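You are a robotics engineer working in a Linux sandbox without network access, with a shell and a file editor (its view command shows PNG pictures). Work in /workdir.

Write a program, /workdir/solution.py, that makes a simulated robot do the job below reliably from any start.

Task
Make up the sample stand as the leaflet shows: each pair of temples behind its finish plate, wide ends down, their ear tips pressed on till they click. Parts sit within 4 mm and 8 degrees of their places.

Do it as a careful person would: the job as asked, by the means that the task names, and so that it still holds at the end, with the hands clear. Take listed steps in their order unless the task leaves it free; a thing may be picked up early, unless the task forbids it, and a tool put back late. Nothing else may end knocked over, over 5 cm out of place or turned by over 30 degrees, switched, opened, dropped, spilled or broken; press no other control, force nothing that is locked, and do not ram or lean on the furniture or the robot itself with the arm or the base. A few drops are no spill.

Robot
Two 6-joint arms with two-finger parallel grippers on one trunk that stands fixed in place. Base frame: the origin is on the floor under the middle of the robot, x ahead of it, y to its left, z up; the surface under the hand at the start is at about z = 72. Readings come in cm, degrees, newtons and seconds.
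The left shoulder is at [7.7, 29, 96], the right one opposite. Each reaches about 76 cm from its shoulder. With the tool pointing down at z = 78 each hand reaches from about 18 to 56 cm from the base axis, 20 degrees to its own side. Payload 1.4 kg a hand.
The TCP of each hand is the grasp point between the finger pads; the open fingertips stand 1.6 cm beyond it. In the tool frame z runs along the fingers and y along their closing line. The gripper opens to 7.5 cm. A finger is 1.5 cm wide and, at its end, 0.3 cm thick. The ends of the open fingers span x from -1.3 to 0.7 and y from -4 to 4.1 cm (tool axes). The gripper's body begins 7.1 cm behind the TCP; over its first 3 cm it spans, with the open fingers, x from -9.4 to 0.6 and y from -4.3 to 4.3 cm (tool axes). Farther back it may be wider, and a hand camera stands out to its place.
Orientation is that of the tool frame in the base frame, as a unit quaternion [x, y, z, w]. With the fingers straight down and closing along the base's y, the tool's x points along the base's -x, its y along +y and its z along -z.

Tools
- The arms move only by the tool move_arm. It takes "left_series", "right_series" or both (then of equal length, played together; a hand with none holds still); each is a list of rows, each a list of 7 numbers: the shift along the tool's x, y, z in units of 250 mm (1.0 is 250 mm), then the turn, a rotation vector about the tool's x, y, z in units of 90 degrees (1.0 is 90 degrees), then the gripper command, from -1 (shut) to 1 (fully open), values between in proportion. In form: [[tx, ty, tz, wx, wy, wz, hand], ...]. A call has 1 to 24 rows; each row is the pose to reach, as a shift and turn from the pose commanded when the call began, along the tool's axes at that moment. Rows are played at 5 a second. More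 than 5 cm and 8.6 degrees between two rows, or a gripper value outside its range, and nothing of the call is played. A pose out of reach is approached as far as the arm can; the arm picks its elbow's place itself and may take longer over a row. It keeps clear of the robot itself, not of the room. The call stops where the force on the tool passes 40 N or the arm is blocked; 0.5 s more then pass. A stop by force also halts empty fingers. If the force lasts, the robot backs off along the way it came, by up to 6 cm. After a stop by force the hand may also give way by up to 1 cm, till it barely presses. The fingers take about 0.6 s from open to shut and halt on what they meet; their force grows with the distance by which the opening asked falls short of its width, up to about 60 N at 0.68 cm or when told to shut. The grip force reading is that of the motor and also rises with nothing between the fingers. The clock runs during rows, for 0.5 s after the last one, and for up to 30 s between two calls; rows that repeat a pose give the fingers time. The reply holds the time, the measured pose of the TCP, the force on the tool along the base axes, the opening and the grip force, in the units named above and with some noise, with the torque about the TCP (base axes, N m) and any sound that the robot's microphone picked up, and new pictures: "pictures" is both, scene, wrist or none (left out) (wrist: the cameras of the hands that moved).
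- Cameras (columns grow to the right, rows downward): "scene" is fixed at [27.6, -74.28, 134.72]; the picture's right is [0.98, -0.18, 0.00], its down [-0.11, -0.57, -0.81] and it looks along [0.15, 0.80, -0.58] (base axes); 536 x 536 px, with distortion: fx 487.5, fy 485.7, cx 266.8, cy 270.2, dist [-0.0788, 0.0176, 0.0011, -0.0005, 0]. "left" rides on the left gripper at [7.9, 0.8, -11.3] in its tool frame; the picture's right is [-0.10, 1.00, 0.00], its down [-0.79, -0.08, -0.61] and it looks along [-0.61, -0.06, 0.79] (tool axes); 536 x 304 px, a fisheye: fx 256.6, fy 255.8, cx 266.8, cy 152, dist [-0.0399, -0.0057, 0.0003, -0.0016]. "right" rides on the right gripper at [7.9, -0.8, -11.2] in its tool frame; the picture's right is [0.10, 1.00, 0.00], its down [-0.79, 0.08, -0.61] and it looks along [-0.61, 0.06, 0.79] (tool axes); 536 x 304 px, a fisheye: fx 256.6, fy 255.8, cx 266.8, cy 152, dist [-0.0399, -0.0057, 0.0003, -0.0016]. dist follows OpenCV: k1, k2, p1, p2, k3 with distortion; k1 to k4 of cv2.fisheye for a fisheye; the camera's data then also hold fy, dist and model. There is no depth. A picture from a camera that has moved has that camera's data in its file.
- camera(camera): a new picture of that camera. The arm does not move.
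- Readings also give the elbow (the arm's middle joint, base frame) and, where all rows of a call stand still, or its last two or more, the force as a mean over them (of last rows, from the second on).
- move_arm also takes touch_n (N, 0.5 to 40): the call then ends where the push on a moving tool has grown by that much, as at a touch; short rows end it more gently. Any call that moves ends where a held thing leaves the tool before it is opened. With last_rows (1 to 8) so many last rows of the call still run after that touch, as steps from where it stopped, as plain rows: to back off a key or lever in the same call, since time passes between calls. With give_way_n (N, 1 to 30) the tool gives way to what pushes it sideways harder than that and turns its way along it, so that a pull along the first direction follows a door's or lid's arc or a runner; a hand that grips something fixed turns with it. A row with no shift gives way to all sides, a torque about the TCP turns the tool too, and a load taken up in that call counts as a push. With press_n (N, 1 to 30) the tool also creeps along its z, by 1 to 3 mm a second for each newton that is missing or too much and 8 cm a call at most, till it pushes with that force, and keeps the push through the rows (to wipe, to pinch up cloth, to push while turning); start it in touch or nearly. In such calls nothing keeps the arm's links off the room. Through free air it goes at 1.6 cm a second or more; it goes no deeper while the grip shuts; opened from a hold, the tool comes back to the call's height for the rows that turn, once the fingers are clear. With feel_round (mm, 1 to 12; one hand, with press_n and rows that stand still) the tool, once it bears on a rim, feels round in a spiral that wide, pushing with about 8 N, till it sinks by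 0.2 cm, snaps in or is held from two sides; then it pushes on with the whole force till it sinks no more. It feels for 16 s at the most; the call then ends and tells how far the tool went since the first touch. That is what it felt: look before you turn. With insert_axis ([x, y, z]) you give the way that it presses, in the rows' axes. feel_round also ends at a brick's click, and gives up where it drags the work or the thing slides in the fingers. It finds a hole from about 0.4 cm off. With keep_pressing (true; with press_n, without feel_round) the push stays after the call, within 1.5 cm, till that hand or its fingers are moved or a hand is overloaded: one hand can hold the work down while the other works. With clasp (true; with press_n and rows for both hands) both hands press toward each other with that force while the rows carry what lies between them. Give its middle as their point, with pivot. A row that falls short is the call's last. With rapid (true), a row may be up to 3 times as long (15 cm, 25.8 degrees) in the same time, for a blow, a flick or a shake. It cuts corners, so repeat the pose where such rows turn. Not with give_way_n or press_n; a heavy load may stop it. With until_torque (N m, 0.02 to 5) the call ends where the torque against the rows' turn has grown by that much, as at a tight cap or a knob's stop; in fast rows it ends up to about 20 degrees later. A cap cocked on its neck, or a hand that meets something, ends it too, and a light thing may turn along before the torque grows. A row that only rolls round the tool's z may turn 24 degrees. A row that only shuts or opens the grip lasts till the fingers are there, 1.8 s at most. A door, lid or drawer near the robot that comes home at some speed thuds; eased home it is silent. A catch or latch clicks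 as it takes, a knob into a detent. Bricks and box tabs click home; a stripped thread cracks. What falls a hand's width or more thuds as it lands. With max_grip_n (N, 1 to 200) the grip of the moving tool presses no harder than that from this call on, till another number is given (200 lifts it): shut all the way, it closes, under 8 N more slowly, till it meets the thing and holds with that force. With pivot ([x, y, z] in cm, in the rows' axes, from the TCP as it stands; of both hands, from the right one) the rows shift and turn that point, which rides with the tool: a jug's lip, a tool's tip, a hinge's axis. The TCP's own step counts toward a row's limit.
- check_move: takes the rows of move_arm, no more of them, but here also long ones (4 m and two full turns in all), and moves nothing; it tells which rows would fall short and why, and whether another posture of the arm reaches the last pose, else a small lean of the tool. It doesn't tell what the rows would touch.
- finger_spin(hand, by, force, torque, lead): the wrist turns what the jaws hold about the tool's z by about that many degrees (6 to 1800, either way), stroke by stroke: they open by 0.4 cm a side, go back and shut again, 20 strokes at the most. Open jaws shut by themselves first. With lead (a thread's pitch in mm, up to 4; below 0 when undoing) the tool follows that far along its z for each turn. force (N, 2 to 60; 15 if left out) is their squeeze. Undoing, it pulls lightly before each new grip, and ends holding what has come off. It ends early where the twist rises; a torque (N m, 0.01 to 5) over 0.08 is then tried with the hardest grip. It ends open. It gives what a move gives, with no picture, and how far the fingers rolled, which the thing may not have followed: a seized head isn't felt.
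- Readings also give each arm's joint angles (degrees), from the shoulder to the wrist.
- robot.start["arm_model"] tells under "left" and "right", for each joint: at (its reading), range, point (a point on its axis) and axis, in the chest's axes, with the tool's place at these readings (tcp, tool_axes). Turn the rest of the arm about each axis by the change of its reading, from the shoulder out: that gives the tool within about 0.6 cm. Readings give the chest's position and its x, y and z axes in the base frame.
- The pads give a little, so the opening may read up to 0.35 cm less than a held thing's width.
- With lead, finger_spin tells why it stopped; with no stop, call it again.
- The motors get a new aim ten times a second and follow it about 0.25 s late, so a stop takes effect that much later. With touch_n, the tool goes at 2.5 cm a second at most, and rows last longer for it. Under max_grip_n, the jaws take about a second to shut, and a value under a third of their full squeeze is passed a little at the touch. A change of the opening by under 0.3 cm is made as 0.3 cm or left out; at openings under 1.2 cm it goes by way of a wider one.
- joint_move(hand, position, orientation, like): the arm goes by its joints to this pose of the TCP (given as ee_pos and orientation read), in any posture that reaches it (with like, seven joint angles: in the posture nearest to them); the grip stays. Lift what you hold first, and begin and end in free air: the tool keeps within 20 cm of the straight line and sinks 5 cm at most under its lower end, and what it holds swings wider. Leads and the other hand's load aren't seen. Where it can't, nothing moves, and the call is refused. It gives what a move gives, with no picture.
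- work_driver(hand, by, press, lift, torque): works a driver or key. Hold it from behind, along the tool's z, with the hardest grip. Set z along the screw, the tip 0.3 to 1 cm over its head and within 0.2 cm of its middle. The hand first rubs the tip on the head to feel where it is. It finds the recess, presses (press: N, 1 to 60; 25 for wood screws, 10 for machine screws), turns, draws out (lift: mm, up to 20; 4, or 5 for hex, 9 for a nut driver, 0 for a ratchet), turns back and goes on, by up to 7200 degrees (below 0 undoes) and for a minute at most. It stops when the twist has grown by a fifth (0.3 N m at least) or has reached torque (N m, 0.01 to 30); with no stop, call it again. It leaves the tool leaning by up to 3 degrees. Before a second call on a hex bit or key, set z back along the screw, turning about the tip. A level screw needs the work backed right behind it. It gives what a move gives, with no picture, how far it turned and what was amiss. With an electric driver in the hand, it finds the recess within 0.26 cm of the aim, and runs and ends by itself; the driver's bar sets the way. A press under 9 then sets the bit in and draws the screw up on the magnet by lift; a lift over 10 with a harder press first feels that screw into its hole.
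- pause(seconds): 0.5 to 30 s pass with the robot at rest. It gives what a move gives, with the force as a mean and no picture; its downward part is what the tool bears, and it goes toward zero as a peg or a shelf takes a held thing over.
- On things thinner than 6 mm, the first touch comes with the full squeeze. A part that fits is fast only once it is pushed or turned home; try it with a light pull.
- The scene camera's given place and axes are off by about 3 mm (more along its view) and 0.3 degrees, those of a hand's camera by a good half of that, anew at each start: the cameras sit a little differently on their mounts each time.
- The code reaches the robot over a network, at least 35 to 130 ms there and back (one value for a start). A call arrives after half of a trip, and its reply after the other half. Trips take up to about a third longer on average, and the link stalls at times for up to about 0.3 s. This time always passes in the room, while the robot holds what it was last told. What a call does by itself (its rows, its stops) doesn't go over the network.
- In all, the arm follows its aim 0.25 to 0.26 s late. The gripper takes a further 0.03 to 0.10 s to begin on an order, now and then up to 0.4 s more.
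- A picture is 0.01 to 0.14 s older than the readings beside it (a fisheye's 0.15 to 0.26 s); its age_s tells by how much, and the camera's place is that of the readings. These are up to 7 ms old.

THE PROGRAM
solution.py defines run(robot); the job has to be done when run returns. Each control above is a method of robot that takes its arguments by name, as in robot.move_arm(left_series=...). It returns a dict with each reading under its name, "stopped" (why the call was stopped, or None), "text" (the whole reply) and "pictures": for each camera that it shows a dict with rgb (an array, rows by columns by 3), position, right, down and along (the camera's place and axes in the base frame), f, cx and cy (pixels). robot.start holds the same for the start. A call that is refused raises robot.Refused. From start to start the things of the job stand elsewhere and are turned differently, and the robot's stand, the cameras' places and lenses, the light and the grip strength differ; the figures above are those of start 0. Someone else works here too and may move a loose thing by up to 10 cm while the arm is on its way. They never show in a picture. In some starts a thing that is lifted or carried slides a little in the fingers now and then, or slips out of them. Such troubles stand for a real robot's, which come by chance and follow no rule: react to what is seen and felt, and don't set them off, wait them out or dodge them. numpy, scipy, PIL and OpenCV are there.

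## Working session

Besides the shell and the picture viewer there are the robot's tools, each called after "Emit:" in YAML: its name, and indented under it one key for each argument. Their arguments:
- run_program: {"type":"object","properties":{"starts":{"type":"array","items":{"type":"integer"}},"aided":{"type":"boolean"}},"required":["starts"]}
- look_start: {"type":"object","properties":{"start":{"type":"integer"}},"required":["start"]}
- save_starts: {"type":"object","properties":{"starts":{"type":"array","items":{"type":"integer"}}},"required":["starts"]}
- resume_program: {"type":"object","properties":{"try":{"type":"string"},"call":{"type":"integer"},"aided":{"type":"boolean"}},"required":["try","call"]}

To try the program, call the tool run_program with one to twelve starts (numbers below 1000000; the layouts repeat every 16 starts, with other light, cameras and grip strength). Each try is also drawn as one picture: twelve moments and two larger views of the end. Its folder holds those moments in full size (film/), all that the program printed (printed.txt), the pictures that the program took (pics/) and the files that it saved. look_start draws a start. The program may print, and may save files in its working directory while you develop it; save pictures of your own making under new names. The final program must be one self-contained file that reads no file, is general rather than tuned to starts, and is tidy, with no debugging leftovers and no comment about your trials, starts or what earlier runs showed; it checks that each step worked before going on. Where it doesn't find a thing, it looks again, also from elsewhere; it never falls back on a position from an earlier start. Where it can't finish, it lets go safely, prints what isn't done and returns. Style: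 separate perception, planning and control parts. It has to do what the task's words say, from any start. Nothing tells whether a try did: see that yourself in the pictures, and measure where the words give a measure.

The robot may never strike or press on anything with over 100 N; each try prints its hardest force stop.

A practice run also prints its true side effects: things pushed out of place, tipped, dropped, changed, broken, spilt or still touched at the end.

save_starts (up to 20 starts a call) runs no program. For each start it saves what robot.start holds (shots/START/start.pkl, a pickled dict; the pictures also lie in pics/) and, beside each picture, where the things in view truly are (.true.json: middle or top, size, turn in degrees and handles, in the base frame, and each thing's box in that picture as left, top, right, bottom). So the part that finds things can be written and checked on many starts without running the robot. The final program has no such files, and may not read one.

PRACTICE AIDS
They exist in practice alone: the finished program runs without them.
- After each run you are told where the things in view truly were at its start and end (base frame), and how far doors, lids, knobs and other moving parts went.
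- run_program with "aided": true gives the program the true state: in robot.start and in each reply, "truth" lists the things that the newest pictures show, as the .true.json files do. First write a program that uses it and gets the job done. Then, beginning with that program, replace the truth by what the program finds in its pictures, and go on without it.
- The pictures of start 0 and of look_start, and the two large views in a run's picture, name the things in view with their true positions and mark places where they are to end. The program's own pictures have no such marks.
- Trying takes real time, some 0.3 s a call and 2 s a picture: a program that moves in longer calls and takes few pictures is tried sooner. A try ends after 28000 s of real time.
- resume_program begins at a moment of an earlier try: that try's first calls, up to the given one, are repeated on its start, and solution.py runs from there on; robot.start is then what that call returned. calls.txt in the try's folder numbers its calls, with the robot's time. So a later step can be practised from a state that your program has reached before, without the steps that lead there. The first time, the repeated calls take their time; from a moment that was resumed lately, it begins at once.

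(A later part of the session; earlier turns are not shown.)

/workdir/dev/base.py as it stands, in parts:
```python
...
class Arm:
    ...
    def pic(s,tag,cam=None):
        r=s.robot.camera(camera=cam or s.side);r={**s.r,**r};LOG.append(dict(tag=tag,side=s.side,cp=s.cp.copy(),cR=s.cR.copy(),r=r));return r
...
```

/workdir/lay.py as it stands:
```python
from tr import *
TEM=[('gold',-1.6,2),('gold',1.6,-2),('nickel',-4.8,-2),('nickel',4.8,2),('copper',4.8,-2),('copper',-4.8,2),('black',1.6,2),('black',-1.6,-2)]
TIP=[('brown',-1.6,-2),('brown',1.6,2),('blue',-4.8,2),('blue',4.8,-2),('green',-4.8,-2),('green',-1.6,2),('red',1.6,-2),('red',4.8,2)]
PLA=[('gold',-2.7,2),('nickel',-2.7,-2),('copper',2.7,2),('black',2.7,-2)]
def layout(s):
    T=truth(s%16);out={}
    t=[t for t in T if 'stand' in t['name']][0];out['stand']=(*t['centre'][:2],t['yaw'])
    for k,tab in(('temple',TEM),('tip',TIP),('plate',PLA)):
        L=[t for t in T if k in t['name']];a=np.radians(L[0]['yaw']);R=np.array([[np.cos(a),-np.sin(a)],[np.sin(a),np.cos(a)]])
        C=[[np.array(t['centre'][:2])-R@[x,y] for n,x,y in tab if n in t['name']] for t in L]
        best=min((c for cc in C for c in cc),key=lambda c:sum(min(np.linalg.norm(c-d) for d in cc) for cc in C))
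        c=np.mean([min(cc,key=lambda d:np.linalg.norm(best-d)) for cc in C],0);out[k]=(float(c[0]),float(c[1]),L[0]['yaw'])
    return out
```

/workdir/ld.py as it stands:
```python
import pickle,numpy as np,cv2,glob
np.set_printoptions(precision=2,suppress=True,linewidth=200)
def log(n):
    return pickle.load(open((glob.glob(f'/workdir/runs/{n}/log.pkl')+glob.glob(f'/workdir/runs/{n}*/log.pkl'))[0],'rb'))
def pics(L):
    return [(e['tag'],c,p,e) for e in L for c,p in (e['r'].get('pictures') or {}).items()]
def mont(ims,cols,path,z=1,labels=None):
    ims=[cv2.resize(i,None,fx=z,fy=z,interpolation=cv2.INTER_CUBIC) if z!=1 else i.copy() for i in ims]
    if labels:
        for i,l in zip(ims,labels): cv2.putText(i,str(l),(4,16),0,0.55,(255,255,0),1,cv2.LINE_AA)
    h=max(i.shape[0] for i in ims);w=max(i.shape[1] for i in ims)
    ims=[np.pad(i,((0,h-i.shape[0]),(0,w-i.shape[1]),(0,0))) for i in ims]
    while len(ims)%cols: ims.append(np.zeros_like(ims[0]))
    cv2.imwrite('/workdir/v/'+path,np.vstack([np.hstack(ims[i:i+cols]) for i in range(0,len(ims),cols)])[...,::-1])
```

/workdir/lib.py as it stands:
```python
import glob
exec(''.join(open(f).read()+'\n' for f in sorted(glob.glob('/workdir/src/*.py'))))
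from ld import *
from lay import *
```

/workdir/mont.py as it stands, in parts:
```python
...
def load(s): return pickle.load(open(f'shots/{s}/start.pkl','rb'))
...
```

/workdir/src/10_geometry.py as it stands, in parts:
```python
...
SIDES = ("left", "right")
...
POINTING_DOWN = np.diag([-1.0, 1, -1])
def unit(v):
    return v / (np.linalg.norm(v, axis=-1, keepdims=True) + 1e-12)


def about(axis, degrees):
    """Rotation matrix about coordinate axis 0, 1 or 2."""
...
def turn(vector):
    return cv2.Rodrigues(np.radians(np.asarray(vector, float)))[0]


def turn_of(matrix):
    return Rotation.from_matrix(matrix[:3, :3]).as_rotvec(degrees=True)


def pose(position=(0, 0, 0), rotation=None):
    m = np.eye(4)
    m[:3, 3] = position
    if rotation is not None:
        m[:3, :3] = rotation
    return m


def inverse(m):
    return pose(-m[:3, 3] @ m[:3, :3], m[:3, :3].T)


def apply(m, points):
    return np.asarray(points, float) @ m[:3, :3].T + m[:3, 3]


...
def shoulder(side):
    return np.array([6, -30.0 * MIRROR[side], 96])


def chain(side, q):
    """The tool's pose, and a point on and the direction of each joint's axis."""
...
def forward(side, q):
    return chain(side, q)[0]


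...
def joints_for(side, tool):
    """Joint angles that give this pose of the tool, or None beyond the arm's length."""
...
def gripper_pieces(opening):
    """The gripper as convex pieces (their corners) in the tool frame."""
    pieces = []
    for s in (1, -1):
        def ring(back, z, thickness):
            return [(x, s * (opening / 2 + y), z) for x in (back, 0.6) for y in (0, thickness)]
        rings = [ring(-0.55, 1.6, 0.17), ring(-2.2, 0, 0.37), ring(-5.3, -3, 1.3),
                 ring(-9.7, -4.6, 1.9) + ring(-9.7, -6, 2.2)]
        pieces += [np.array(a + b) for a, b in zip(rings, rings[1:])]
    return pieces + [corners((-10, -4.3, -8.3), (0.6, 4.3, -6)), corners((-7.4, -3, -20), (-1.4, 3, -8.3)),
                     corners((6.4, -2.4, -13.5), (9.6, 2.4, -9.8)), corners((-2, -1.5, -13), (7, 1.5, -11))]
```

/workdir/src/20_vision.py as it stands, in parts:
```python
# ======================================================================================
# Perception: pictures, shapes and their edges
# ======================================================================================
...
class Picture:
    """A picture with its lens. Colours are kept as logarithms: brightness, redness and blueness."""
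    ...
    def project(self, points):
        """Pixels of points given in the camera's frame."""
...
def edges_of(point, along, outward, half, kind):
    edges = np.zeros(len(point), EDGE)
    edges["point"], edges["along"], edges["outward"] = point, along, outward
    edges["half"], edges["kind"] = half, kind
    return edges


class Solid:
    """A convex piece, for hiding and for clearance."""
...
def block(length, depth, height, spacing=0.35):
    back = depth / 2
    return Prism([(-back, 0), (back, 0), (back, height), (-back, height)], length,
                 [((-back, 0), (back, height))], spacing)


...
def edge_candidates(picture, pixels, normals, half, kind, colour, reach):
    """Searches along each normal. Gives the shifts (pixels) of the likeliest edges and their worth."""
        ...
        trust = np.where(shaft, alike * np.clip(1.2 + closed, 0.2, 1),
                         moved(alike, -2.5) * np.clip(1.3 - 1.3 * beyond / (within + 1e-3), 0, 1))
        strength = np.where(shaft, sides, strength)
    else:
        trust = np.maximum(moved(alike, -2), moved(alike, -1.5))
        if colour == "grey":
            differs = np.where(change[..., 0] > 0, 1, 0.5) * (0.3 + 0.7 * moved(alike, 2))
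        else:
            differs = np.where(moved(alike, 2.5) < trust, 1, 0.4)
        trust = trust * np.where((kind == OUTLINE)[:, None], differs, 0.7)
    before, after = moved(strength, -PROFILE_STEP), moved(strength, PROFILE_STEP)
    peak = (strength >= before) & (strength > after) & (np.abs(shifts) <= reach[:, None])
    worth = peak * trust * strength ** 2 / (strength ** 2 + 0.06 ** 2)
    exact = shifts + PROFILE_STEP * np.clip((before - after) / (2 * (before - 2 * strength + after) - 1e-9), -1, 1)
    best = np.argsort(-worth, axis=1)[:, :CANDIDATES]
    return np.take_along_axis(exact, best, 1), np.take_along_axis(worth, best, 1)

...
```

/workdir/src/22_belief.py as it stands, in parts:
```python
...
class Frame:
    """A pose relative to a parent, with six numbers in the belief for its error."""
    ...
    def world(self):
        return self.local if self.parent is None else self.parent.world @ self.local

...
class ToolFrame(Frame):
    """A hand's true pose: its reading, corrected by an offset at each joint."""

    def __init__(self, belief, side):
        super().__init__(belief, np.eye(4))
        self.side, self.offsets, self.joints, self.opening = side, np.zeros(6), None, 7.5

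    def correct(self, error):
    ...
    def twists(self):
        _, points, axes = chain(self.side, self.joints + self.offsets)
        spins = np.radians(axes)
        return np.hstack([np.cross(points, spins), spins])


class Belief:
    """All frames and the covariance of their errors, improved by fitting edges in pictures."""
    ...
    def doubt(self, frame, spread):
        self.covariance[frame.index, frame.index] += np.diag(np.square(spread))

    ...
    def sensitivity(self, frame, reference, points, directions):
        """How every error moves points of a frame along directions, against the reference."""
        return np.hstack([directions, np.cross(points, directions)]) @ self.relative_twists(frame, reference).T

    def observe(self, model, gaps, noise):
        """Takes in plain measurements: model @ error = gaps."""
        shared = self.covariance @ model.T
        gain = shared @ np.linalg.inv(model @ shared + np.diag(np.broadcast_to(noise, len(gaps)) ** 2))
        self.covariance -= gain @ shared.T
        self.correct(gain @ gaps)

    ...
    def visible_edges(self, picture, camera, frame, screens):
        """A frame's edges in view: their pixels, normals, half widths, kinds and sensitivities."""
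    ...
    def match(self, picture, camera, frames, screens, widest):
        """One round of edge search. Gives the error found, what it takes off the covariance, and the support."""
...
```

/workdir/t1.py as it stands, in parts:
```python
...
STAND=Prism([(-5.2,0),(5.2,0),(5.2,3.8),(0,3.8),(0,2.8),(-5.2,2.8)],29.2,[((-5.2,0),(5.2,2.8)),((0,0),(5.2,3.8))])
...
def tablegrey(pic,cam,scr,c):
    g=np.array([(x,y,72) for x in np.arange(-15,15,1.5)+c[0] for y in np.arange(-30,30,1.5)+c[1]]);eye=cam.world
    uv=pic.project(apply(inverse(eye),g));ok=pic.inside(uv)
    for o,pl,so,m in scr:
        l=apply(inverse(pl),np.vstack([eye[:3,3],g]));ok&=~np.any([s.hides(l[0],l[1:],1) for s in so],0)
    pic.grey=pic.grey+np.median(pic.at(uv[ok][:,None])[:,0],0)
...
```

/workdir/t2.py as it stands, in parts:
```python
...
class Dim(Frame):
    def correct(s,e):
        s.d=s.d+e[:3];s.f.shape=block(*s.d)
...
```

```bash
cd /workdir && cat > t3.py <<'EOF'
from lib import *
O=pickle.load(open('dq.pkl','rb'))
for s,i,h,q,W,sup,F in O:
    if s in(2,11,25):
        T=forward(h,q);print(s,h[0],q.round(0),'dp',W[:3,3]-T[:3,3],'rot',turn_of(W@inverse(T)))
EOF
python3 t3.py
```

```text
2 l [34. 40. 58. 79. 90. -0.] dp [ 0.9   1.41 -0.6 ] rot [ 0.4   4.95 -1.49]
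2 l [34. 38. 80. 51. 90. -0.] dp [ 0.48  1.16 -0.59] rot [ 1.82  5.27 -1.28]
2 l [ 4. 32. 64. 84. 90.  1.] dp [ 0.41  0.   -0.35] rot [-1.58  4.37 -0.83]
2 l [ 4. 39. 66. 74. 90. 19.] dp [ 0.18  0.04 -0.15] rot [-1.44  4.71 -1.05]
2 l [ -1.  16. 109.  37.  82. -23.] dp [ 0.1  -0.25 -0.72] rot [-1.32  4.61 -1.04]
2 r [38. 54. 39. 83. 90.  1.] dp [ 0.12  0.61 -0.29] rot [ 0.96 -0.35  1.33]
2 r [13. 28. 80. 73. 90.  0.] dp [0.22 0.27 0.04] rot [ 0.65 -0.76  1.1 ]
2 r [ 14.  38.  81.  61.  90. -18.] dp [ 0.18  0.12 -0.01] rot [ 0.69 -0.82  1.06]
2 r [ 16.  21. 116.  25.  97.  22.] dp [-0.16  0.04  0.33] rot [ 0.21 -0.57  1.36]
2 r [ 7. 48. 49. 75. 90.  0.] dp [0.28 0.21 0.15] rot [ 0.08 -1.12  1.38]
2 r [  6.  60.  45.  67.  87. -20.] dp [ 0.13  0.16 -0.08] rot [ 0.36 -1.09  1.57]
2 r [ 11.  39.  95.  19. 101.  21.] dp [ 0.04 -0.16  0.06] rot [ 0.11 -0.54  1.56]
25 l [22. 37. 62. 77. 90. -0.] dp [ 0.21 -0.22  0.13] rot [ 0.97 -1.55 -1.19]
25 l [22. 35. 85. 49. 90. -0.] dp [0.   0.   0.15] rot [ 1.12 -1.13 -1.03]
25 l [-7. 35. 60. 75. 90.  1.] dp [-0.04 -0.03  0.47] rot [ 1.55 -0.78 -0.9 ]
25 l [-7. 56. 36. 81. 92. 20.] dp [0.02 0.42 0.21] rot [ 0.83 -0.49 -1.22]
25 l [-11.  34.  83.  45.  82. -22.] dp [-0.34  0.12  0.62] rot [ 1.87 -0.54 -0.36]
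25 r [43. 62. 27. 75. 89.  1.] dp [0.03 0.13 0.  ] rot [ 0.84 -0.01  1.82]
25 r [24. 42. 60. 79. 90.  0.] dp [ 0.06 -0.03 -0.11] rot [ 1.21 -0.64  1.28]
25 r [ 25.  51.  60.  70.  90. -18.] dp [ 0.08 -0.06  0.07] rot [ 0.51 -0.02  1.41]
25 r [ 27.  30. 102.  30.  97.  21.] dp [-0.33 -0.18 -0.02] rot [ 0.49 -0.44  1.82]
25 r [17. 48. 52. 64. 91.  0.] dp [-0.15 -0.22  0.2 ] rot [ 0.37 -1.23  1.41]
25 r [ 14.  61.  46.  54.  83. -21.] dp [-0.36 -0.25  0.07] rot [ 0.18 -0.91  1.67]
25 r [ 21.  54.  69.  31. 101.  20.] dp [-0.31 -0.12 -0.01] rot [ 0.1  -0.66  1.82]
11 l [41. 42. 52. 81. 89. -1.] dp [-0.17 -1.41 -0.05] rot [-3.95 -2.42 -2.32]
11 l [41. 40. 79. 52. 89. -0.] dp [-0.37 -1.28  0.17] rot [-3.43 -2.81 -2.55]
11 l [12.  6. 98. 76. 90. -0.] dp [ 0.02 -0.52  0.24] rot [-1.94 -4.59 -1.7 ]
11 l [ 12.  15. 102.  63.  90.  19.] dp [ 0.06 -0.49  0.26] rot [-1.94 -4.3  -2.17]
11 l [  5.  -7. 132.  36.  81. -25.] dp [-0.14 -0.18  1.13] rot [-0.28 -5.31 -1.9 ]
11 r [35. 40. 65. 74. 90.  1.] dp [ 0.48 -0.9   0.27] rot [-3.83  3.42  0.3 ]
11 r [ 30.  -5. 120.  66.  90.  -0.] dp [ 0.41 -1.48  0.36] rot [-2.8   3.7   0.66]
11 r [ 31.   8. 124.  47.  90. -18.] dp [ 0.5  -1.47  0.4 ] rot [-3.16  3.86  0.34]
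11 r [ 36. -11. 149.  23.  98.  24.] dp [ 0.29 -1.59 -0.61] rot [-3.63  2.76  0.03]
11 r [ 1. 25. 86. 68. 90.  1.] dp [ 0.14 -0.02  0.2 ] rot [-1.06  4.34  0.09]
11 r [  2.  38.  85.  57.  90. -19.] dp [0.01 0.02 0.26] rot [-1.11  4.83 -0.02]
11 r [  7.  16. 131.   7. 102.  23.] dp [-0.39 -0.38 -0.5 ] rot [-1.01  6.01  0.03]
```

```bash
cd /workdir && cat > t3.py <<'EOF'
from lib import *
from scipy.optimize import least_squares
O=pickle.load(open('dq.pkl','rb'))
def model(h,q,x):
    T,P,A=chain(h,q)
    g=np.array([np.cross(T[:3,3]*.3+P[4]*.7-P[j],-Z)@A[j] for j in range(6)])
    b=pose(shoulder(h))@pose(x[6:9],turn(x[9:12]))@pose(-shoulder(h))
    return b@forward(h,q+x[:6]+x[18:24]*g/30)@pose(x[12:15],turn(x[15:18]))
for name,sig in (('dq',[3]*6+[1e-3]*18),('dq+baseT',[3]*6+[3]*3+[1e-3]*15),('dq+base',[3]*6+[3]*3+[1]*3+[1e-3]*12),('dq+baseT+tool',[3]*6+[3]*3+[1e-3]*3+[.3]*3+[.4]*3+[1e-3]*6),('dq+baseT+tool+g',[3]*6+[3]*3+[1e-3]*3+[.3]*3+[.4]*3+[1]*6)):
  sig=np.array(sig);RR=[]
  for s in (2,22,8,25,11,31):
    for h in SIDES:
        D=[o for o in O if o[0]==s and o[2]==h and o[5]>.5]
        def res(x):
            r=[]
            for o in D:
                M=model(h,o[3],x*sig);r+=[np.r_[(o[4][:3,3]-M[:3,3])/.07,turn_of(o[4]@inverse(M))/.25]]
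            return np.r_[np.ravel(r),x]
        f=least_squares(res,np.zeros(24));r=f.fun[:-24].reshape(-1,6)*([.07]*3+[.25]*3);RR.append(r)
        if name in('dq+baseT',): print('  ',s,h[0],(f.x*sig)[:9])
  print(name,np.vstack(RR).std(0))
EOF
python3 t3.py
```

```text
dq [0.3  0.36 0.37 0.34 0.66 0.22]
   2 l [-0.76 -0.42  1.91  3.29 -1.9  -1.79  2.45 -0.15 -0.17]
   2 r [-0.07  1.13  0.36 -2.4  -0.49 -1.36 -0.5   0.02  0.99]
   22 l [-0.48 -0.41  1.46 -5.87 -0.12  1.66 -2.27 -0.4   0.88]
   22 r [ 0.36  0.56  0.15 -0.89  1.52 -1.84 -0.22  0.32  0.53]
   8 l [-1.5   2.78 -2.25  2.33 -0.91 -2.8  -0.34 -0.74  1.04]
   8 r [-0.41 -0.83  1.41 -0.65 -0.66 -0.96 -0.12  0.11  0.09]
   25 l [-0.47  0.25  1.67 -2.8   1.1  -1.62 -0.49 -0.7   1.22]
   25 r [-0.48  0.19  0.65 -1.6  -0.76 -1.96 -0.57  0.05  0.44]
   11 l [-1.17  1.65 -0.36 -5.79 -1.34 -3.15 -2.61 -0.36  1.17]
   11 r [ 0.67 -0.28  2.05  3.16  0.91  0.37  2.44 -0.09  0.5 ]
   31 l [ 0.41  1.69  0.19 -0.97  2.64 -4.74 -0.38 -0.84  1.55]
   31 r [-0.47  5.75 -7.76  7.    1.37 -3.81 -0.57  0.5  -0.23]
dq+baseT [0.16 0.15 0.27 0.25 0.57 0.21]
dq+base [0.15 0.15 0.15 0.25 0.52 0.25]
dq+baseT+tool [0.1  0.13 0.26 0.24 0.56 0.21]
dq+baseT+tool+g [0.1  0.12 0.25 0.23 0.5  0.21]
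```

```bash
cd /workdir && cat > t4.py <<'EOF'
from lib import *
ims=[]
for s,h in ((2,'left'),(11,'right'),(8,'left')):
    P=[x for x in pics(log('009_start%d'%s)) if x[1]==h][3];pic=Picture(h,P[2]);z=4
    im=cv2.resize(pic.rgb,None,fx=z,fy=z,interpolation=cv2.INTER_CUBIC);im=(255*(im/255.)**.6).astype(np.uint8)
    for pc in gripper_pieces(7.5)[:6]:
        for p in pic.project(apply(inverse(CAMERA_MOUNT[h]),pc)): cv2.circle(im,tuple(((p+.5)*z*16-8).astype(int)),30,(0,255,0),-1,cv2.LINE_AA,4)
    ims.append(im[95*z:290*z,80*z:450*z][::-1,::-1])
mont(ims[:2],1,'a.png',.9)
EOF
python3 t4.py
```

```text
(no output)
```

View /workdir/v/a.png

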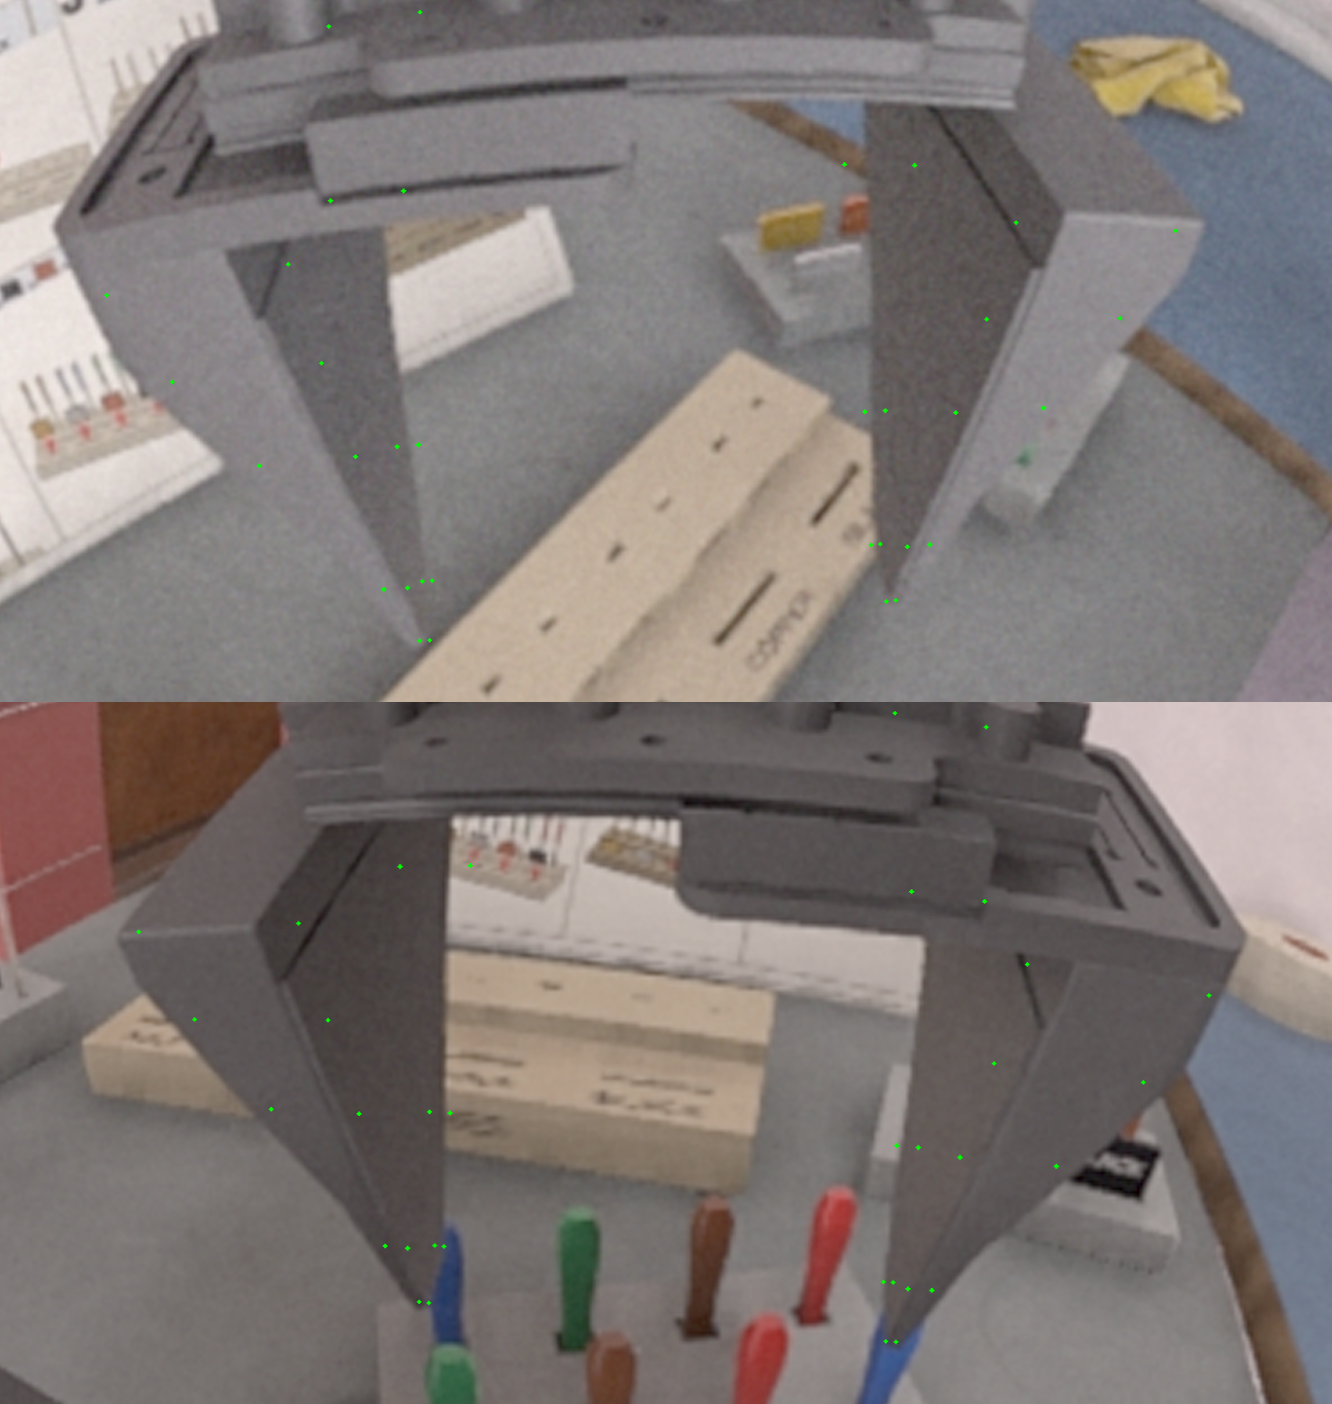

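```bash
cd /workdir && cat > t4.py <<'EOF'
from lib import *
import os
class Fingers:
    solids=[]
    def __init__(s,g,a0,a1,b0,b1):
        E=[];t=np.linspace(.06,1,24)[:,None]
        for sg in(1,-1):
            for p,q,o in(((-.55,g/2+a0,1.6),(-5.3,g/2+a1,-3),-1),((.6,g/2+b0,1.6),(.6,g/2+b1,-3),1)):
                p,q=np.array(p)*(1,sg,1),np.array(q)*(1,sg,1);E.append(edges_of(p+t*(q-p),unit(q-p),o*sg*Y,0,OUTLINE))
        s.e=np.concatenate(E)
    def edges(s,eye): return s.e
par=np.array([0,.15,.2,1.5])
S=[]
for n in os.listdir('shots'):
    if n.isdigit():
        d=pickle.load(open(f'shots/{n}/start.pkl','rb'));S+=[(h,[Picture(h,d['pictures'][h])]) for h in SIDES]
for s in (2,22,8,25,11,31):
    P=pics(log('009_start%d'%s));S+=[(h,[Picture(h,x[2]) for x in P if x[1]==h and x[0]!='grip']) for h in SIDES]
for it in range(3):
  R=[];MM=[]
  for h,PP in S:
    B=Belief();T=Frame(B,np.eye(4),None,Fingers(7.5,*par));C=Frame(B,CAMERA_MOUNT[h],T);B.doubt(C,[.17]*3+[.17]*3)
    for pic in PP:
        for w in(14,3): d,g,sup=B.match(pic,C,[T],[],w);B.correct(d)
        B.covariance-=g
    if sup[T][1].mean()<.3: continue
    MM.append(np.r_[C.local[:3,3]-CAMERA_MOUNT[h][:3,3],sup[T][1].mean()])
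    for pic in PP[:2]:
        v=B.visible_edges(pic,C,T,[]);sh,w=edge_candidates(pic,v['pixels'],v['normals'],v['half'],v['kind'],None,np.full(96,3.))
        fit=C.local;C.local=CAMERA_MOUNT[h];v0=B.visible_edges(pic,C,T,[]);C.local=fit
        k=v['model'][:,1]
        R.append([np.where(w[:,0]>.2,x/k,np.nan) for x in(sh[:,0],sh[:,0]+((v['pixels']-v0['pixels'])*v['normals']).sum(1))])
  R=np.array(R);m=np.nanmedian(R[:,0],0).reshape(4,24);m[2:]*=-1;m2=np.nanmean(R[:,1],0).reshape(4,24);m2[2:]*=-1
  t=np.linspace(.06,1,24)
  for j in(0,1):
      c=np.polyfit(t,(m2[j]+m2[j+2])/2,1);par[2*j:2*j+2]+=c[1],c[0]+c[1]
  print(par,len(MM),np.mean(MM,0),np.std(MM,0))
print(m[:,::2])
EOF
python3 t4.py
```

```text
Traceback (most recent call last):
  File "/workdir/t4.py", line 33, in <module>
    R=np.array(R);m=np.nanmedian(R[:,0],0).reshape(4,24);m[2:]*=-1;m2=np.nanmean(R[:,1],0).reshape(4,24);m2[2:]*=-1
                                 ~^^^^^
IndexError: too many indices for array: array is 1-dimensional, but 2 were indexed
```

```bash
cd /workdir && sed -i 's/differs = np.where(moved(alike, 2.5) < trust, 1, 0.4)/differs = np.where(moved(alike, 2.5) <= trust, 1, 0.4)/' src/20_vision.py && python3 t4.py
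```

```text
[nan nan nan nan] 58 [-0.07  0.03  0.32  0.5 ] [0.14 0.1  0.15 0.04]/workdir/t4.py:32: RuntimeWarning: divide by zero encountered in divide
  R.append([np.where(w[:,0]>.2,x/k,np.nan) for x in(sh[:,0],sh[:,0]+((v['pixels']-v0['pixels'])*v['normals']).sum(1))])
numpy/_core/fromnumeric.py:86: RuntimeWarning: invalid value encountered in reduce
  return ufunc.reduce(obj, axis, dtype, out, **passkwargs)
Traceback (most recent call last):
  File "/workdir/t4.py", line 26, in <module>
    if sup[T][1].mean()<.3: continue
       ~~~^^^
KeyError: <lib.Frame object at 0x7faaaf8e2f20>
```

```bash
cd /workdir && sed -i "s/k=v\['model'\]\[:,1\]/k=-v['model'][:,6]/" t4.py && python3 t4.py
```

```text
[-0.01  0.35  0.11  1.49] 58 [-0.07  0.03  0.32  0.5 ] [0.14 0.1  0.15 0.04]
[-0.03  0.37  0.12  1.47] 58 [0.   0.03 0.   0.65] [0.14 0.1  0.17 0.04]
[-0.03  0.37  0.13  1.46] 58 [ 0.01  0.03 -0.    0.65] [0.14 0.1  0.17 0.04]
[[ 0.04  0.02  0.   -0.02 -0.01 -0.01 -0.01 -0.   -0.   -0.    0.    0.  ]
 [ 0.1   0.09  0.05  0.01 -0.04 -0.08 -0.11 -0.09 -0.04  0.    0.04  0.08]
 [ 0.04  0.02  0.   -0.01 -0.01 -0.01 -0.01 -0.    0.    0.    0.    0.01]
 [ 0.12  0.13  0.09  0.03 -0.01 -0.07 -0.1  -0.08 -0.03  0.01  0.05  0.09]]
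```

```bash
cd /workdir && python3 - <<'EOF'
s=open('src/10_geometry.py').read()
s=s.replace('''        rings = [ring(-0.55, 1.6, 0.17), ring(-2.2, 0, 0.37), ring(-5.3, -3, 1.3),
                 ring(-9.7, -4.6, 1.9) + ring(-9.7, -6, 2.2)]''','''        rings = [ring(-0.55, 1.6, 0.28), ring(-2.9, -0.7, 0.68), ring(-5.3, -3, 1.56),
                 ring(-9.7, -4.6, 2.2) + ring(-9.7, -6, 2.5)]''')
open('src/10_geometry.py','w').write(s)
s=open('src/22_belief.py').read()
s=s.replace('''    def __init__(self, belief, side):
        super().__init__(belief, np.eye(4))''','''    def __init__(self, belief, side, base):
        super().__init__(belief, np.eye(4), base)''').replace("return np.hstack([np.cross(points, spins), spins])","return np.hstack([np.cross(apply(self.parent.world, points), spins), spins])")
open('src/22_belief.py','w').write(s)
EOF
cat > t5.py <<'EOF'
from lib import *
import t1
from t1 import STAND,tablegrey
D=dict(stand=None,temple=(13.35,8.05,3.1),tip=(13.4,8.05,2.45),plate=(12.5,8.05,1.85))
def setup(s):
    lay=layout(s);B=Belief();F={}
    for k in D:
        F[k]=Frame(B,pose((*lay[k][:2],72),about(2,lay[k][2])),None,STAND if k=='stand' else block(*D[k]),'tan' if k=='stand' else 'grey');B.doubt(F[k],[.04,.04,0,0,0,.3])
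    T={h:ToolFrame(B,h,Frame(B,np.eye(4))) for h in SIDES};C={h:Frame(B,CAMERA_MOUNT[h],T[h]) for h in SIDES}
    for h in SIDES:
        B.doubt(T[h],[.8,1.3,1.3,3.5,1.5,2.3]);B.doubt(T[h].parent,[2,.7,1,0,0,0]);B.doubt(C[h],[.15]*3+[.17]*3)
        T[h].joints=np.array([5,25,85,70,90,0.]);T[h].correct(np.zeros(6))
        B.observe(B.sensitivity(T[h],None,np.tile(T[h].world[:3,3],(3,1)),np.eye(3)),np.zeros(3),.5)
    return B,F,T,C
GR=[Solid(x) for x in gripper_pieces(7.5)[:7]]
def run(s):
    B,F,T,C=setup(s);P=pics(log('009_start%d'%s))
    for i in (4,5,1,2,3,6,7,8,9,10,11,12):
        t,h,p,e=P[i];pic=Picture(h,p)
        T[h].joints=joints_for(h,pic.stated_pose@inverse(CAMERA_MOUNT[h]));T[h].correct(np.zeros(6))
        B.doubt(T[h],[.25]*6);S=lambda:[(f,f.world,f.shape.solids,.1) for f in F.values()]+[(T[h],T[h].world,GR,.3)]
        tablegrey(pic,C[h],S(),(50,0));W0=T[h].world
        for w in ((50,20,8,3) if i in(4,6) else (20,6,3)):
            d,g,sup=B.match(pic,C[h],list(F.values()) if w<50 else [F['stand']],S(),w);B.correct(d)
        B.covariance-=g
        yield i,h,pic,B,F,T,C,sup,W0
if __name__=='__main__':
  rows=[];COL={}
  for s in (2,22,8,25,11,31):
    out=[]
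    for i,h,pic,B,F,T,C,sup,W0 in run(s):
        out.append('%.2f/%.1f/%.1f'%(np.concatenate([v[1] for v in sup.values()]).mean(),10*np.linalg.norm(T[h].world[:3,3]-W0[:3,3]),np.linalg.norm(turn_of(T[h].world@inverse(W0)))))
        eye=C[h].world;col=lambda P:pic.at(pic.project(apply(inverse(eye),P))[:,None])[:,0]
        for k,tab,zz,ii in(('temple',TEM,np.linspace(3.8,5.5,5),(1,2,3)),('tip',TIP,np.linspace(3.5,6,5),(7,8,9)),('plate',PLA,np.linspace(4,4.2,3),(10,11,12))):
            if i in ii:
                for n,x,y in tab: COL.setdefault((k,n),[]).append(np.median(col(apply(F[k].world,[(x,y,z) for z in zz])),0))
                COL.setdefault(('rack',k),[]).append(np.median(col(apply(F[k].world,[(x,-3.3,D[k][2]) for x in range(-5,6)])),0))
        if i in(4,5,6):
            COL.setdefault(('stand','top'),[]).append(np.median(col(apply(F['stand'].world,[(x,1.2,3.8) for x in range(-13,14)])),0))
        if s in(31,8) and i in(3,9):
            k,tab,z1=('temple',TEM,12.2) if i==3 else ('tip',TIP,7.5)
            for n,x,y in tab[:6]:
                c=apply(F[k].world,(x,y,0));a=unit(np.cross(Z,eye[:3,3]-c));u,z=np.meshgrid(np.arange(-1,1.001,1/60),np.arange(z1,z1-9.5,-1/60))
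                uv=pic.project(apply(inverse(eye),c+u[...,None]*a+z[...,None]*Z)).astype(np.float32);im=cv2.remap(pic.rgb,uv,None,cv2.INTER_CUBIC)
                for zz in range(int(z1-9),int(z1)+1): im[int((z1-zz)*60),::6]=255
                im[::4,60]=255
                rows.append((i,im,'%d'%np.degrees(np.arcsin(abs(a@F[k].world[:3,1])))))
    print(s,' '.join(out))
  for k,v in COL.items(): v=np.array(v);print(k,np.median(v,0),1.48*np.median(abs(v-np.median(v,0)),0))
  rows.sort(key=lambda r:r[0]);mont([r[1] for r in rows],12,'a.png',1,[r[2] for r in rows])
EOF
python3 t5.py
```

```text
Traceback (most recent call last):
  File "/workdir/t5.py", line 31, in <module>
    for i,h,pic,B,F,T,C,sup,W0 in run(s):
                                  ~~~^^^
  File "/workdir/t5.py", line 17, in run
    B,F,T,C=setup(s);P=pics(log('009_start%d'%s))
            ~~~~~^^^
  File "/workdir/t5.py", line 13, in setup
    B.observe(B.sensitivity(T[h],None,np.tile(T[h].world[:3,3],(3,1)),np.eye(3)),np.zeros(3),.5)
    ~~~~~~~~~^^^^^^^^^^^^^^^^^^^^^^^^^^^^^^^^^^^^^^^^^^^^^^^^^^^^^^^^^^^^^^^^^^^^^^^^^^^^^^^^^^^
  File "<string>", line 474, in observe
  File "<string>", line 455, in correct
  File "<string>", line 430, in correct
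TypeError: unsupported operand type(s) for +: 'NoneType' and 'float'
```

View /workdir/v/a.png

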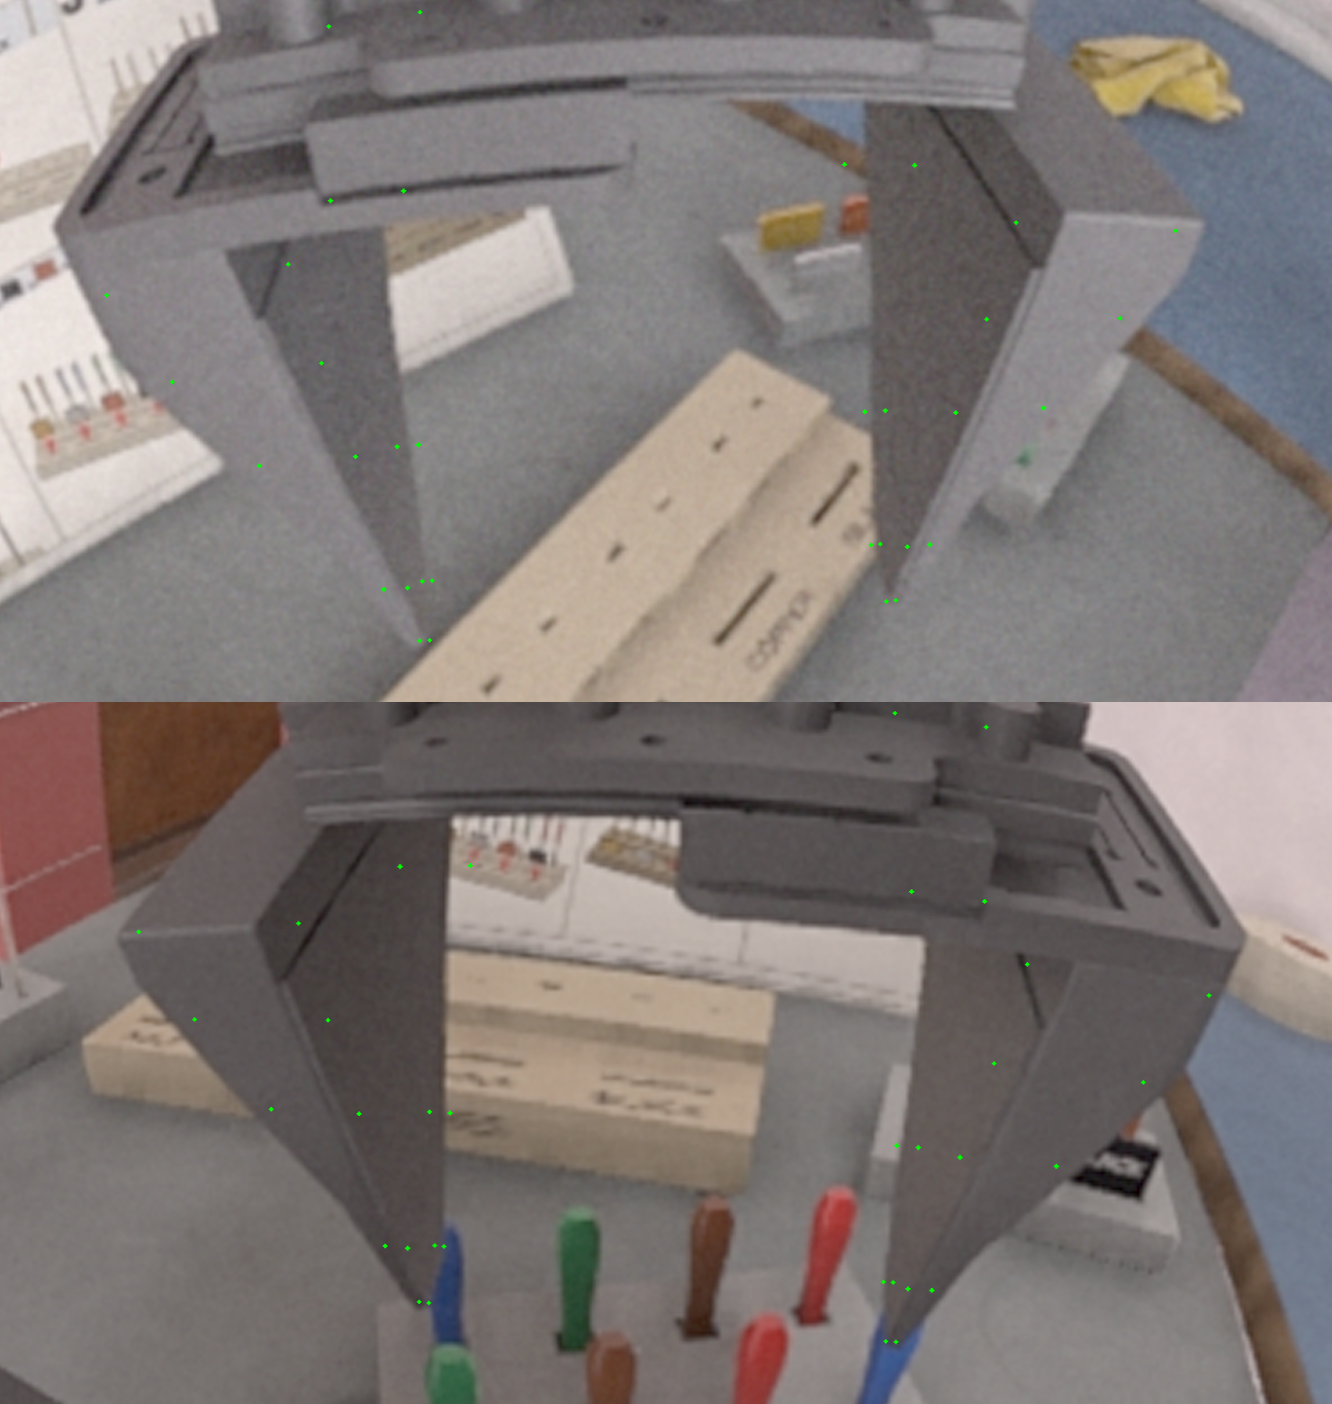

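```bash
cd /workdir && python3 - <<'EOF'
s=open('src/22_belief.py').read()
s=s.replace('''        self.side, self.offsets, self.joints, self.opening = side, np.zeros(6), None, 7.5
''','''        self.side, self.offsets, self.joints, self.opening = side, np.zeros(6), np.zeros(6), 7.5
''')
open('src/22_belief.py','w').write(s)
EOF
python3 t5.py
```

```text
2 0.56/11.1/5.2 0.61/2.2/0.4 0.64/2.6/1.2 0.67/1.9/0.3 0.54/1.1/0.5 0.63/6.0/1.8 0.63/1.9/0.2 0.59/0.9/0.3 0.54/1.9/0.4 0.62/3.7/0.5 0.56/2.8/0.3 0.54/2.7/0.2
22 0.57/15.1/5.5 0.55/3.0/0.7 0.59/6.5/0.9 0.59/2.6/0.3 0.57/3.7/0.2 0.65/5.3/2.7 0.67/2.1/0.2 0.64/1.3/0.2 0.56/1.2/0.4 0.65/2.5/0.5 0.70/3.0/0.3 0.50/0.9/0.3
8 0.56/10.2/3.6 0.54/4.3/0.4 0.62/2.8/1.3 0.58/0.9/0.3 0.54/2.8/0.4 0.55/3.3/0.7 0.56/2.0/0.8 0.56/3.7/0.6 0.55/4.9/0.6 0.54/2.7/0.3 0.49/3.3/0.3 0.50/2.1/0.5
25 0.68/2.4/2.3 0.64/2.8/0.6 0.66/3.1/0.4 0.74/3.6/0.3 0.62/0.8/0.2 0.72/3.8/2.4 0.59/4.6/0.9 0.64/2.1/0.2 0.63/3.0/0.3 0.62/2.7/0.8 0.52/3.5/0.6 0.57/1.4/0.3
11 0.55/13.2/5.6 0.56/1.8/0.6 0.55/3.4/0.7 0.59/0.5/0.5 0.52/2.4/0.6 0.63/10.3/5.5 0.57/5.7/0.8 0.62/1.8/0.6 0.55/3.7/0.5 0.62/3.0/0.5 0.61/1.9/0.3 0.56/2.7/0.9
31 0.60/2.5/5.9 0.58/2.2/0.3 0.56/1.4/0.9 0.61/1.3/0.3 0.53/1.8/0.4 0.57/12.9/6.1 0.60/4.6/1.6 0.61/2.7/0.5 0.54/3.4/0.2 0.13/7.3/0.9 0.54/8.9/0.7 0.49/4.5/0.6
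('stand', 'top') [ 0.39  0.13 -0.17] [0.05 0.01 0.01]
('temple', 'gold') [-0.01  0.19 -0.45] [0.12 0.02 0.09]
('temple', 'nickel') [ 0.19  0.02 -0.  ] [0.15 0.01 0.01]
('temple', 'copper') [-0.12  0.38 -0.16] [0.09 0.08 0.06]
('temple', 'black') [-0.76  0.03  0.03] [0.17 0.01 0.02]
('rack', 'temple') [ 0.32  0.02 -0.  ] [0.06 0.01 0.  ]
('tip', 'brown') [-0.46  0.46 -0.24] [0.12 0.05 0.06]
('tip', 'blue') [-0.18 -0.36  0.61] [0.2  0.08 0.05]
('tip', 'green') [-0.44 -0.67 -0.38] [0.11 0.12 0.04]
('tip', 'red') [-0.15  1.08 -0.02] [0.11 0.13 0.01]
('rack', 'tip') [ 0.18  0.02 -0.  ] [0.04 0.01 0.  ]
('plate', 'gold') [ 0.09  0.25 -0.72] [0.23 0.03 0.07]
('plate', 'nickel') [0.46 0.05 0.  ] [0.14 0.03 0.  ]
('plate', 'copper') [-0.04  0.6  -0.35] [0.23 0.03 0.03]
('plate', 'black') [-0.86  0.04  0.06] [0.16 0.02 0.02]
('rack', 'plate') [ 0.03  0.01 -0.  ] [0.13 0.   0.01]
```

View /workdir/v/a.png

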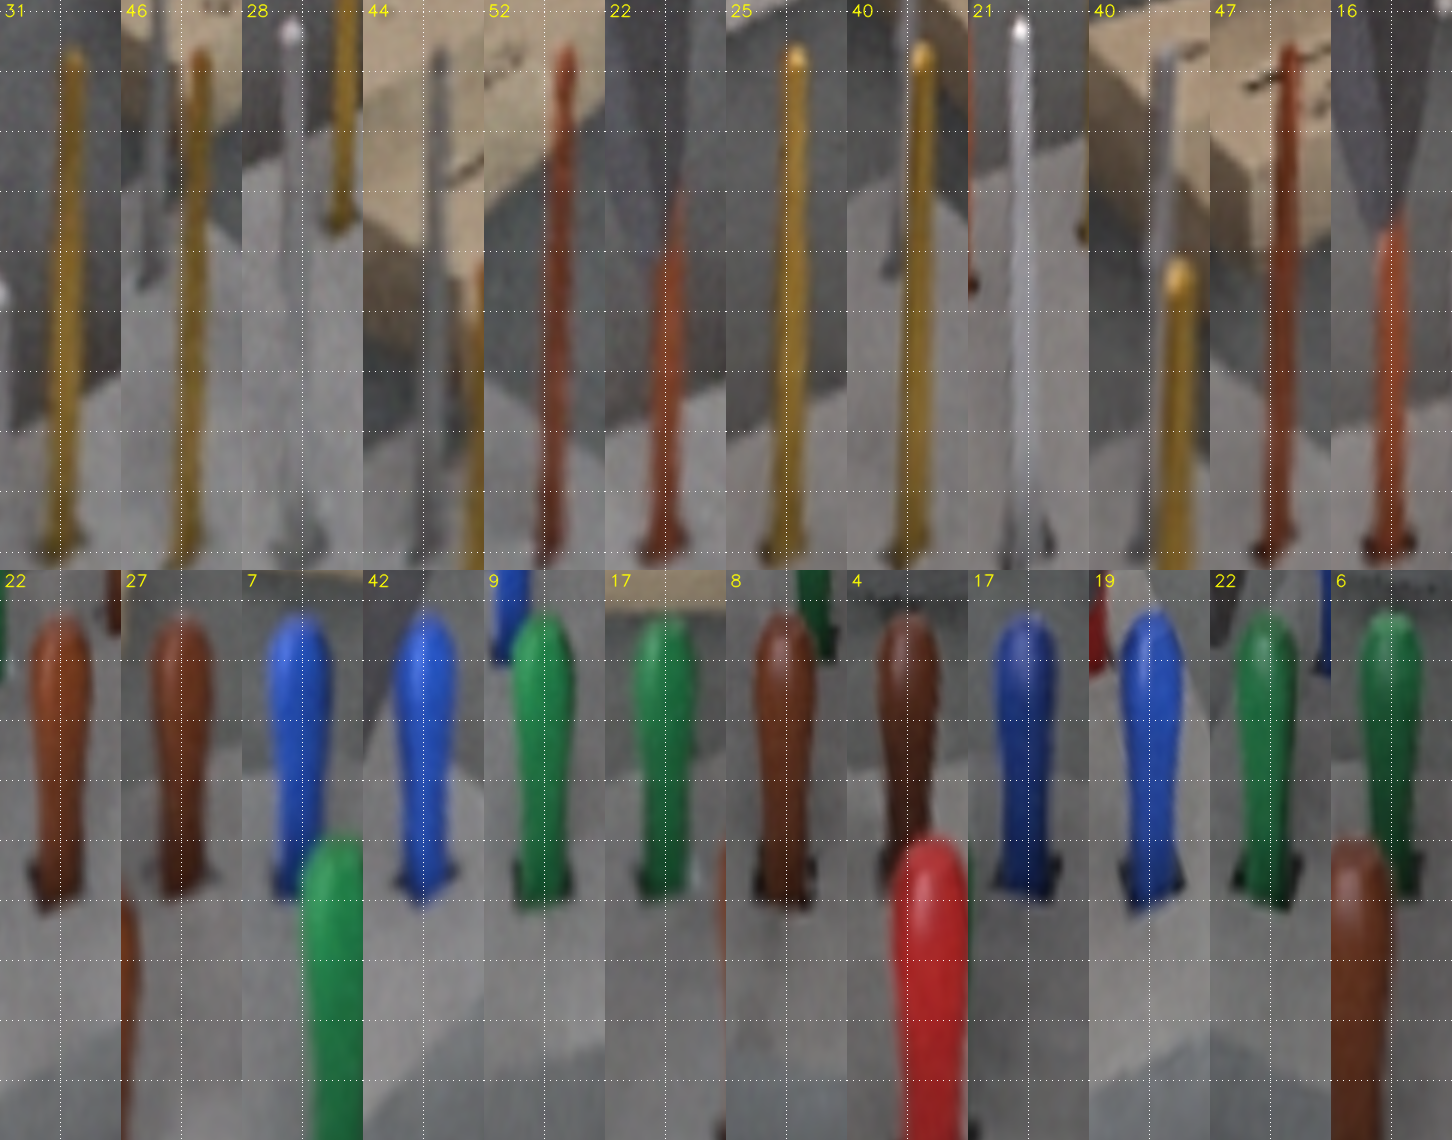

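```bash
cd /workdir
cat > dev/e6.py <<'EOF'
import pickle
def readq(r,side):
    q=np.array(r[side+'_joint angles'])[[0,1,3,4,5,6]];T=pose(r[side+'_ee_pos'],Rotation.from_quat(r[side+'_orientation']).as_matrix())
    return joints_for(side,T),q,T
def run(robot):
    LOG=[];side='left';rng=np.random.default_rng(1)
    dead=np.array([.45,1.3,1.0,1.1,.65,.6])
    def play(tag,Q,target):
        nonlocal aim
        A=inverse(forward(side,aim));rows=[]
        for q in Q:
            m=A@forward(side,q);rows.append([float(x) for x in np.r_[m[:3,3]/25,turn_of(m)/90,1]])
        r=robot.move_arm(left_series=rows,rapid=False);aim=Q[-1];q,qj,T=readq(r,side)
        LOG.append(dict(tag=tag,Q=np.array(Q),target=target,q=q,qj=qj,T=T,F=r['left_wrist_force'],M=r['left_moment'],clock=r['clock']));return q
    try:
      for p,yaw,pitch in (((46,8,92),0,25),((60,2,92),0,58),((42,18,92),-80,0)):
        T=pose(p,about(2,yaw)@about(1,-pitch)@POINTING_DOWN);q0=joints_for(side,T)
        robot.joint_move(hand=side,position=[float(x) for x in p],orientation=[float(x) for x in Rotation.from_matrix(T[:3,:3]).as_quat()]);aim=q0
        d=np.array([1,1,-1,1,1,1.])
        for k in range(6):
            t=q0+rng.uniform(-.4,.4,6);b=t-d*(dead+1.2);f=t+d*.6*dead
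            play('step',[(aim+b)/2,b,b,(b+f)/2,f,f,f,t],t)
        for k in range(6):
            t=q0+rng.uniform(-.4,.4,6);b=t+d*(dead+1.2);f=t-d*.6*dead
            play('stepn',[(aim+b)/2,b,b,(b+f)/2,f,f,f,t],t)
        for k in range(6):
            t=q0+rng.uniform(-.4,.4,6)
            play('dither',[t+np.array([.5,1.04,-1.1,.96,.7,.7])*a*(-1)**j for j,a in enumerate([1.5,2.5,2.5,2.5,2.3,2.1,1.9,1.7,1.5,1.3])]+[t],t)
        q=LOG[-1]['q']
        for k in range(16):
            s=np.sign(q0-q+1e-6);a=s*dead*rng.uniform(1.3,3,6);a[[1,2,3]]*=np.arange(3)==k%2+1
            q=play('pulse',[q,q+a,q],q)
    finally: pickle.dump(LOG,open('log.pkl','wb'))
EOF
cat src/10_geometry.py dev/e6.py > solution.py
```

```text
(no output)
```

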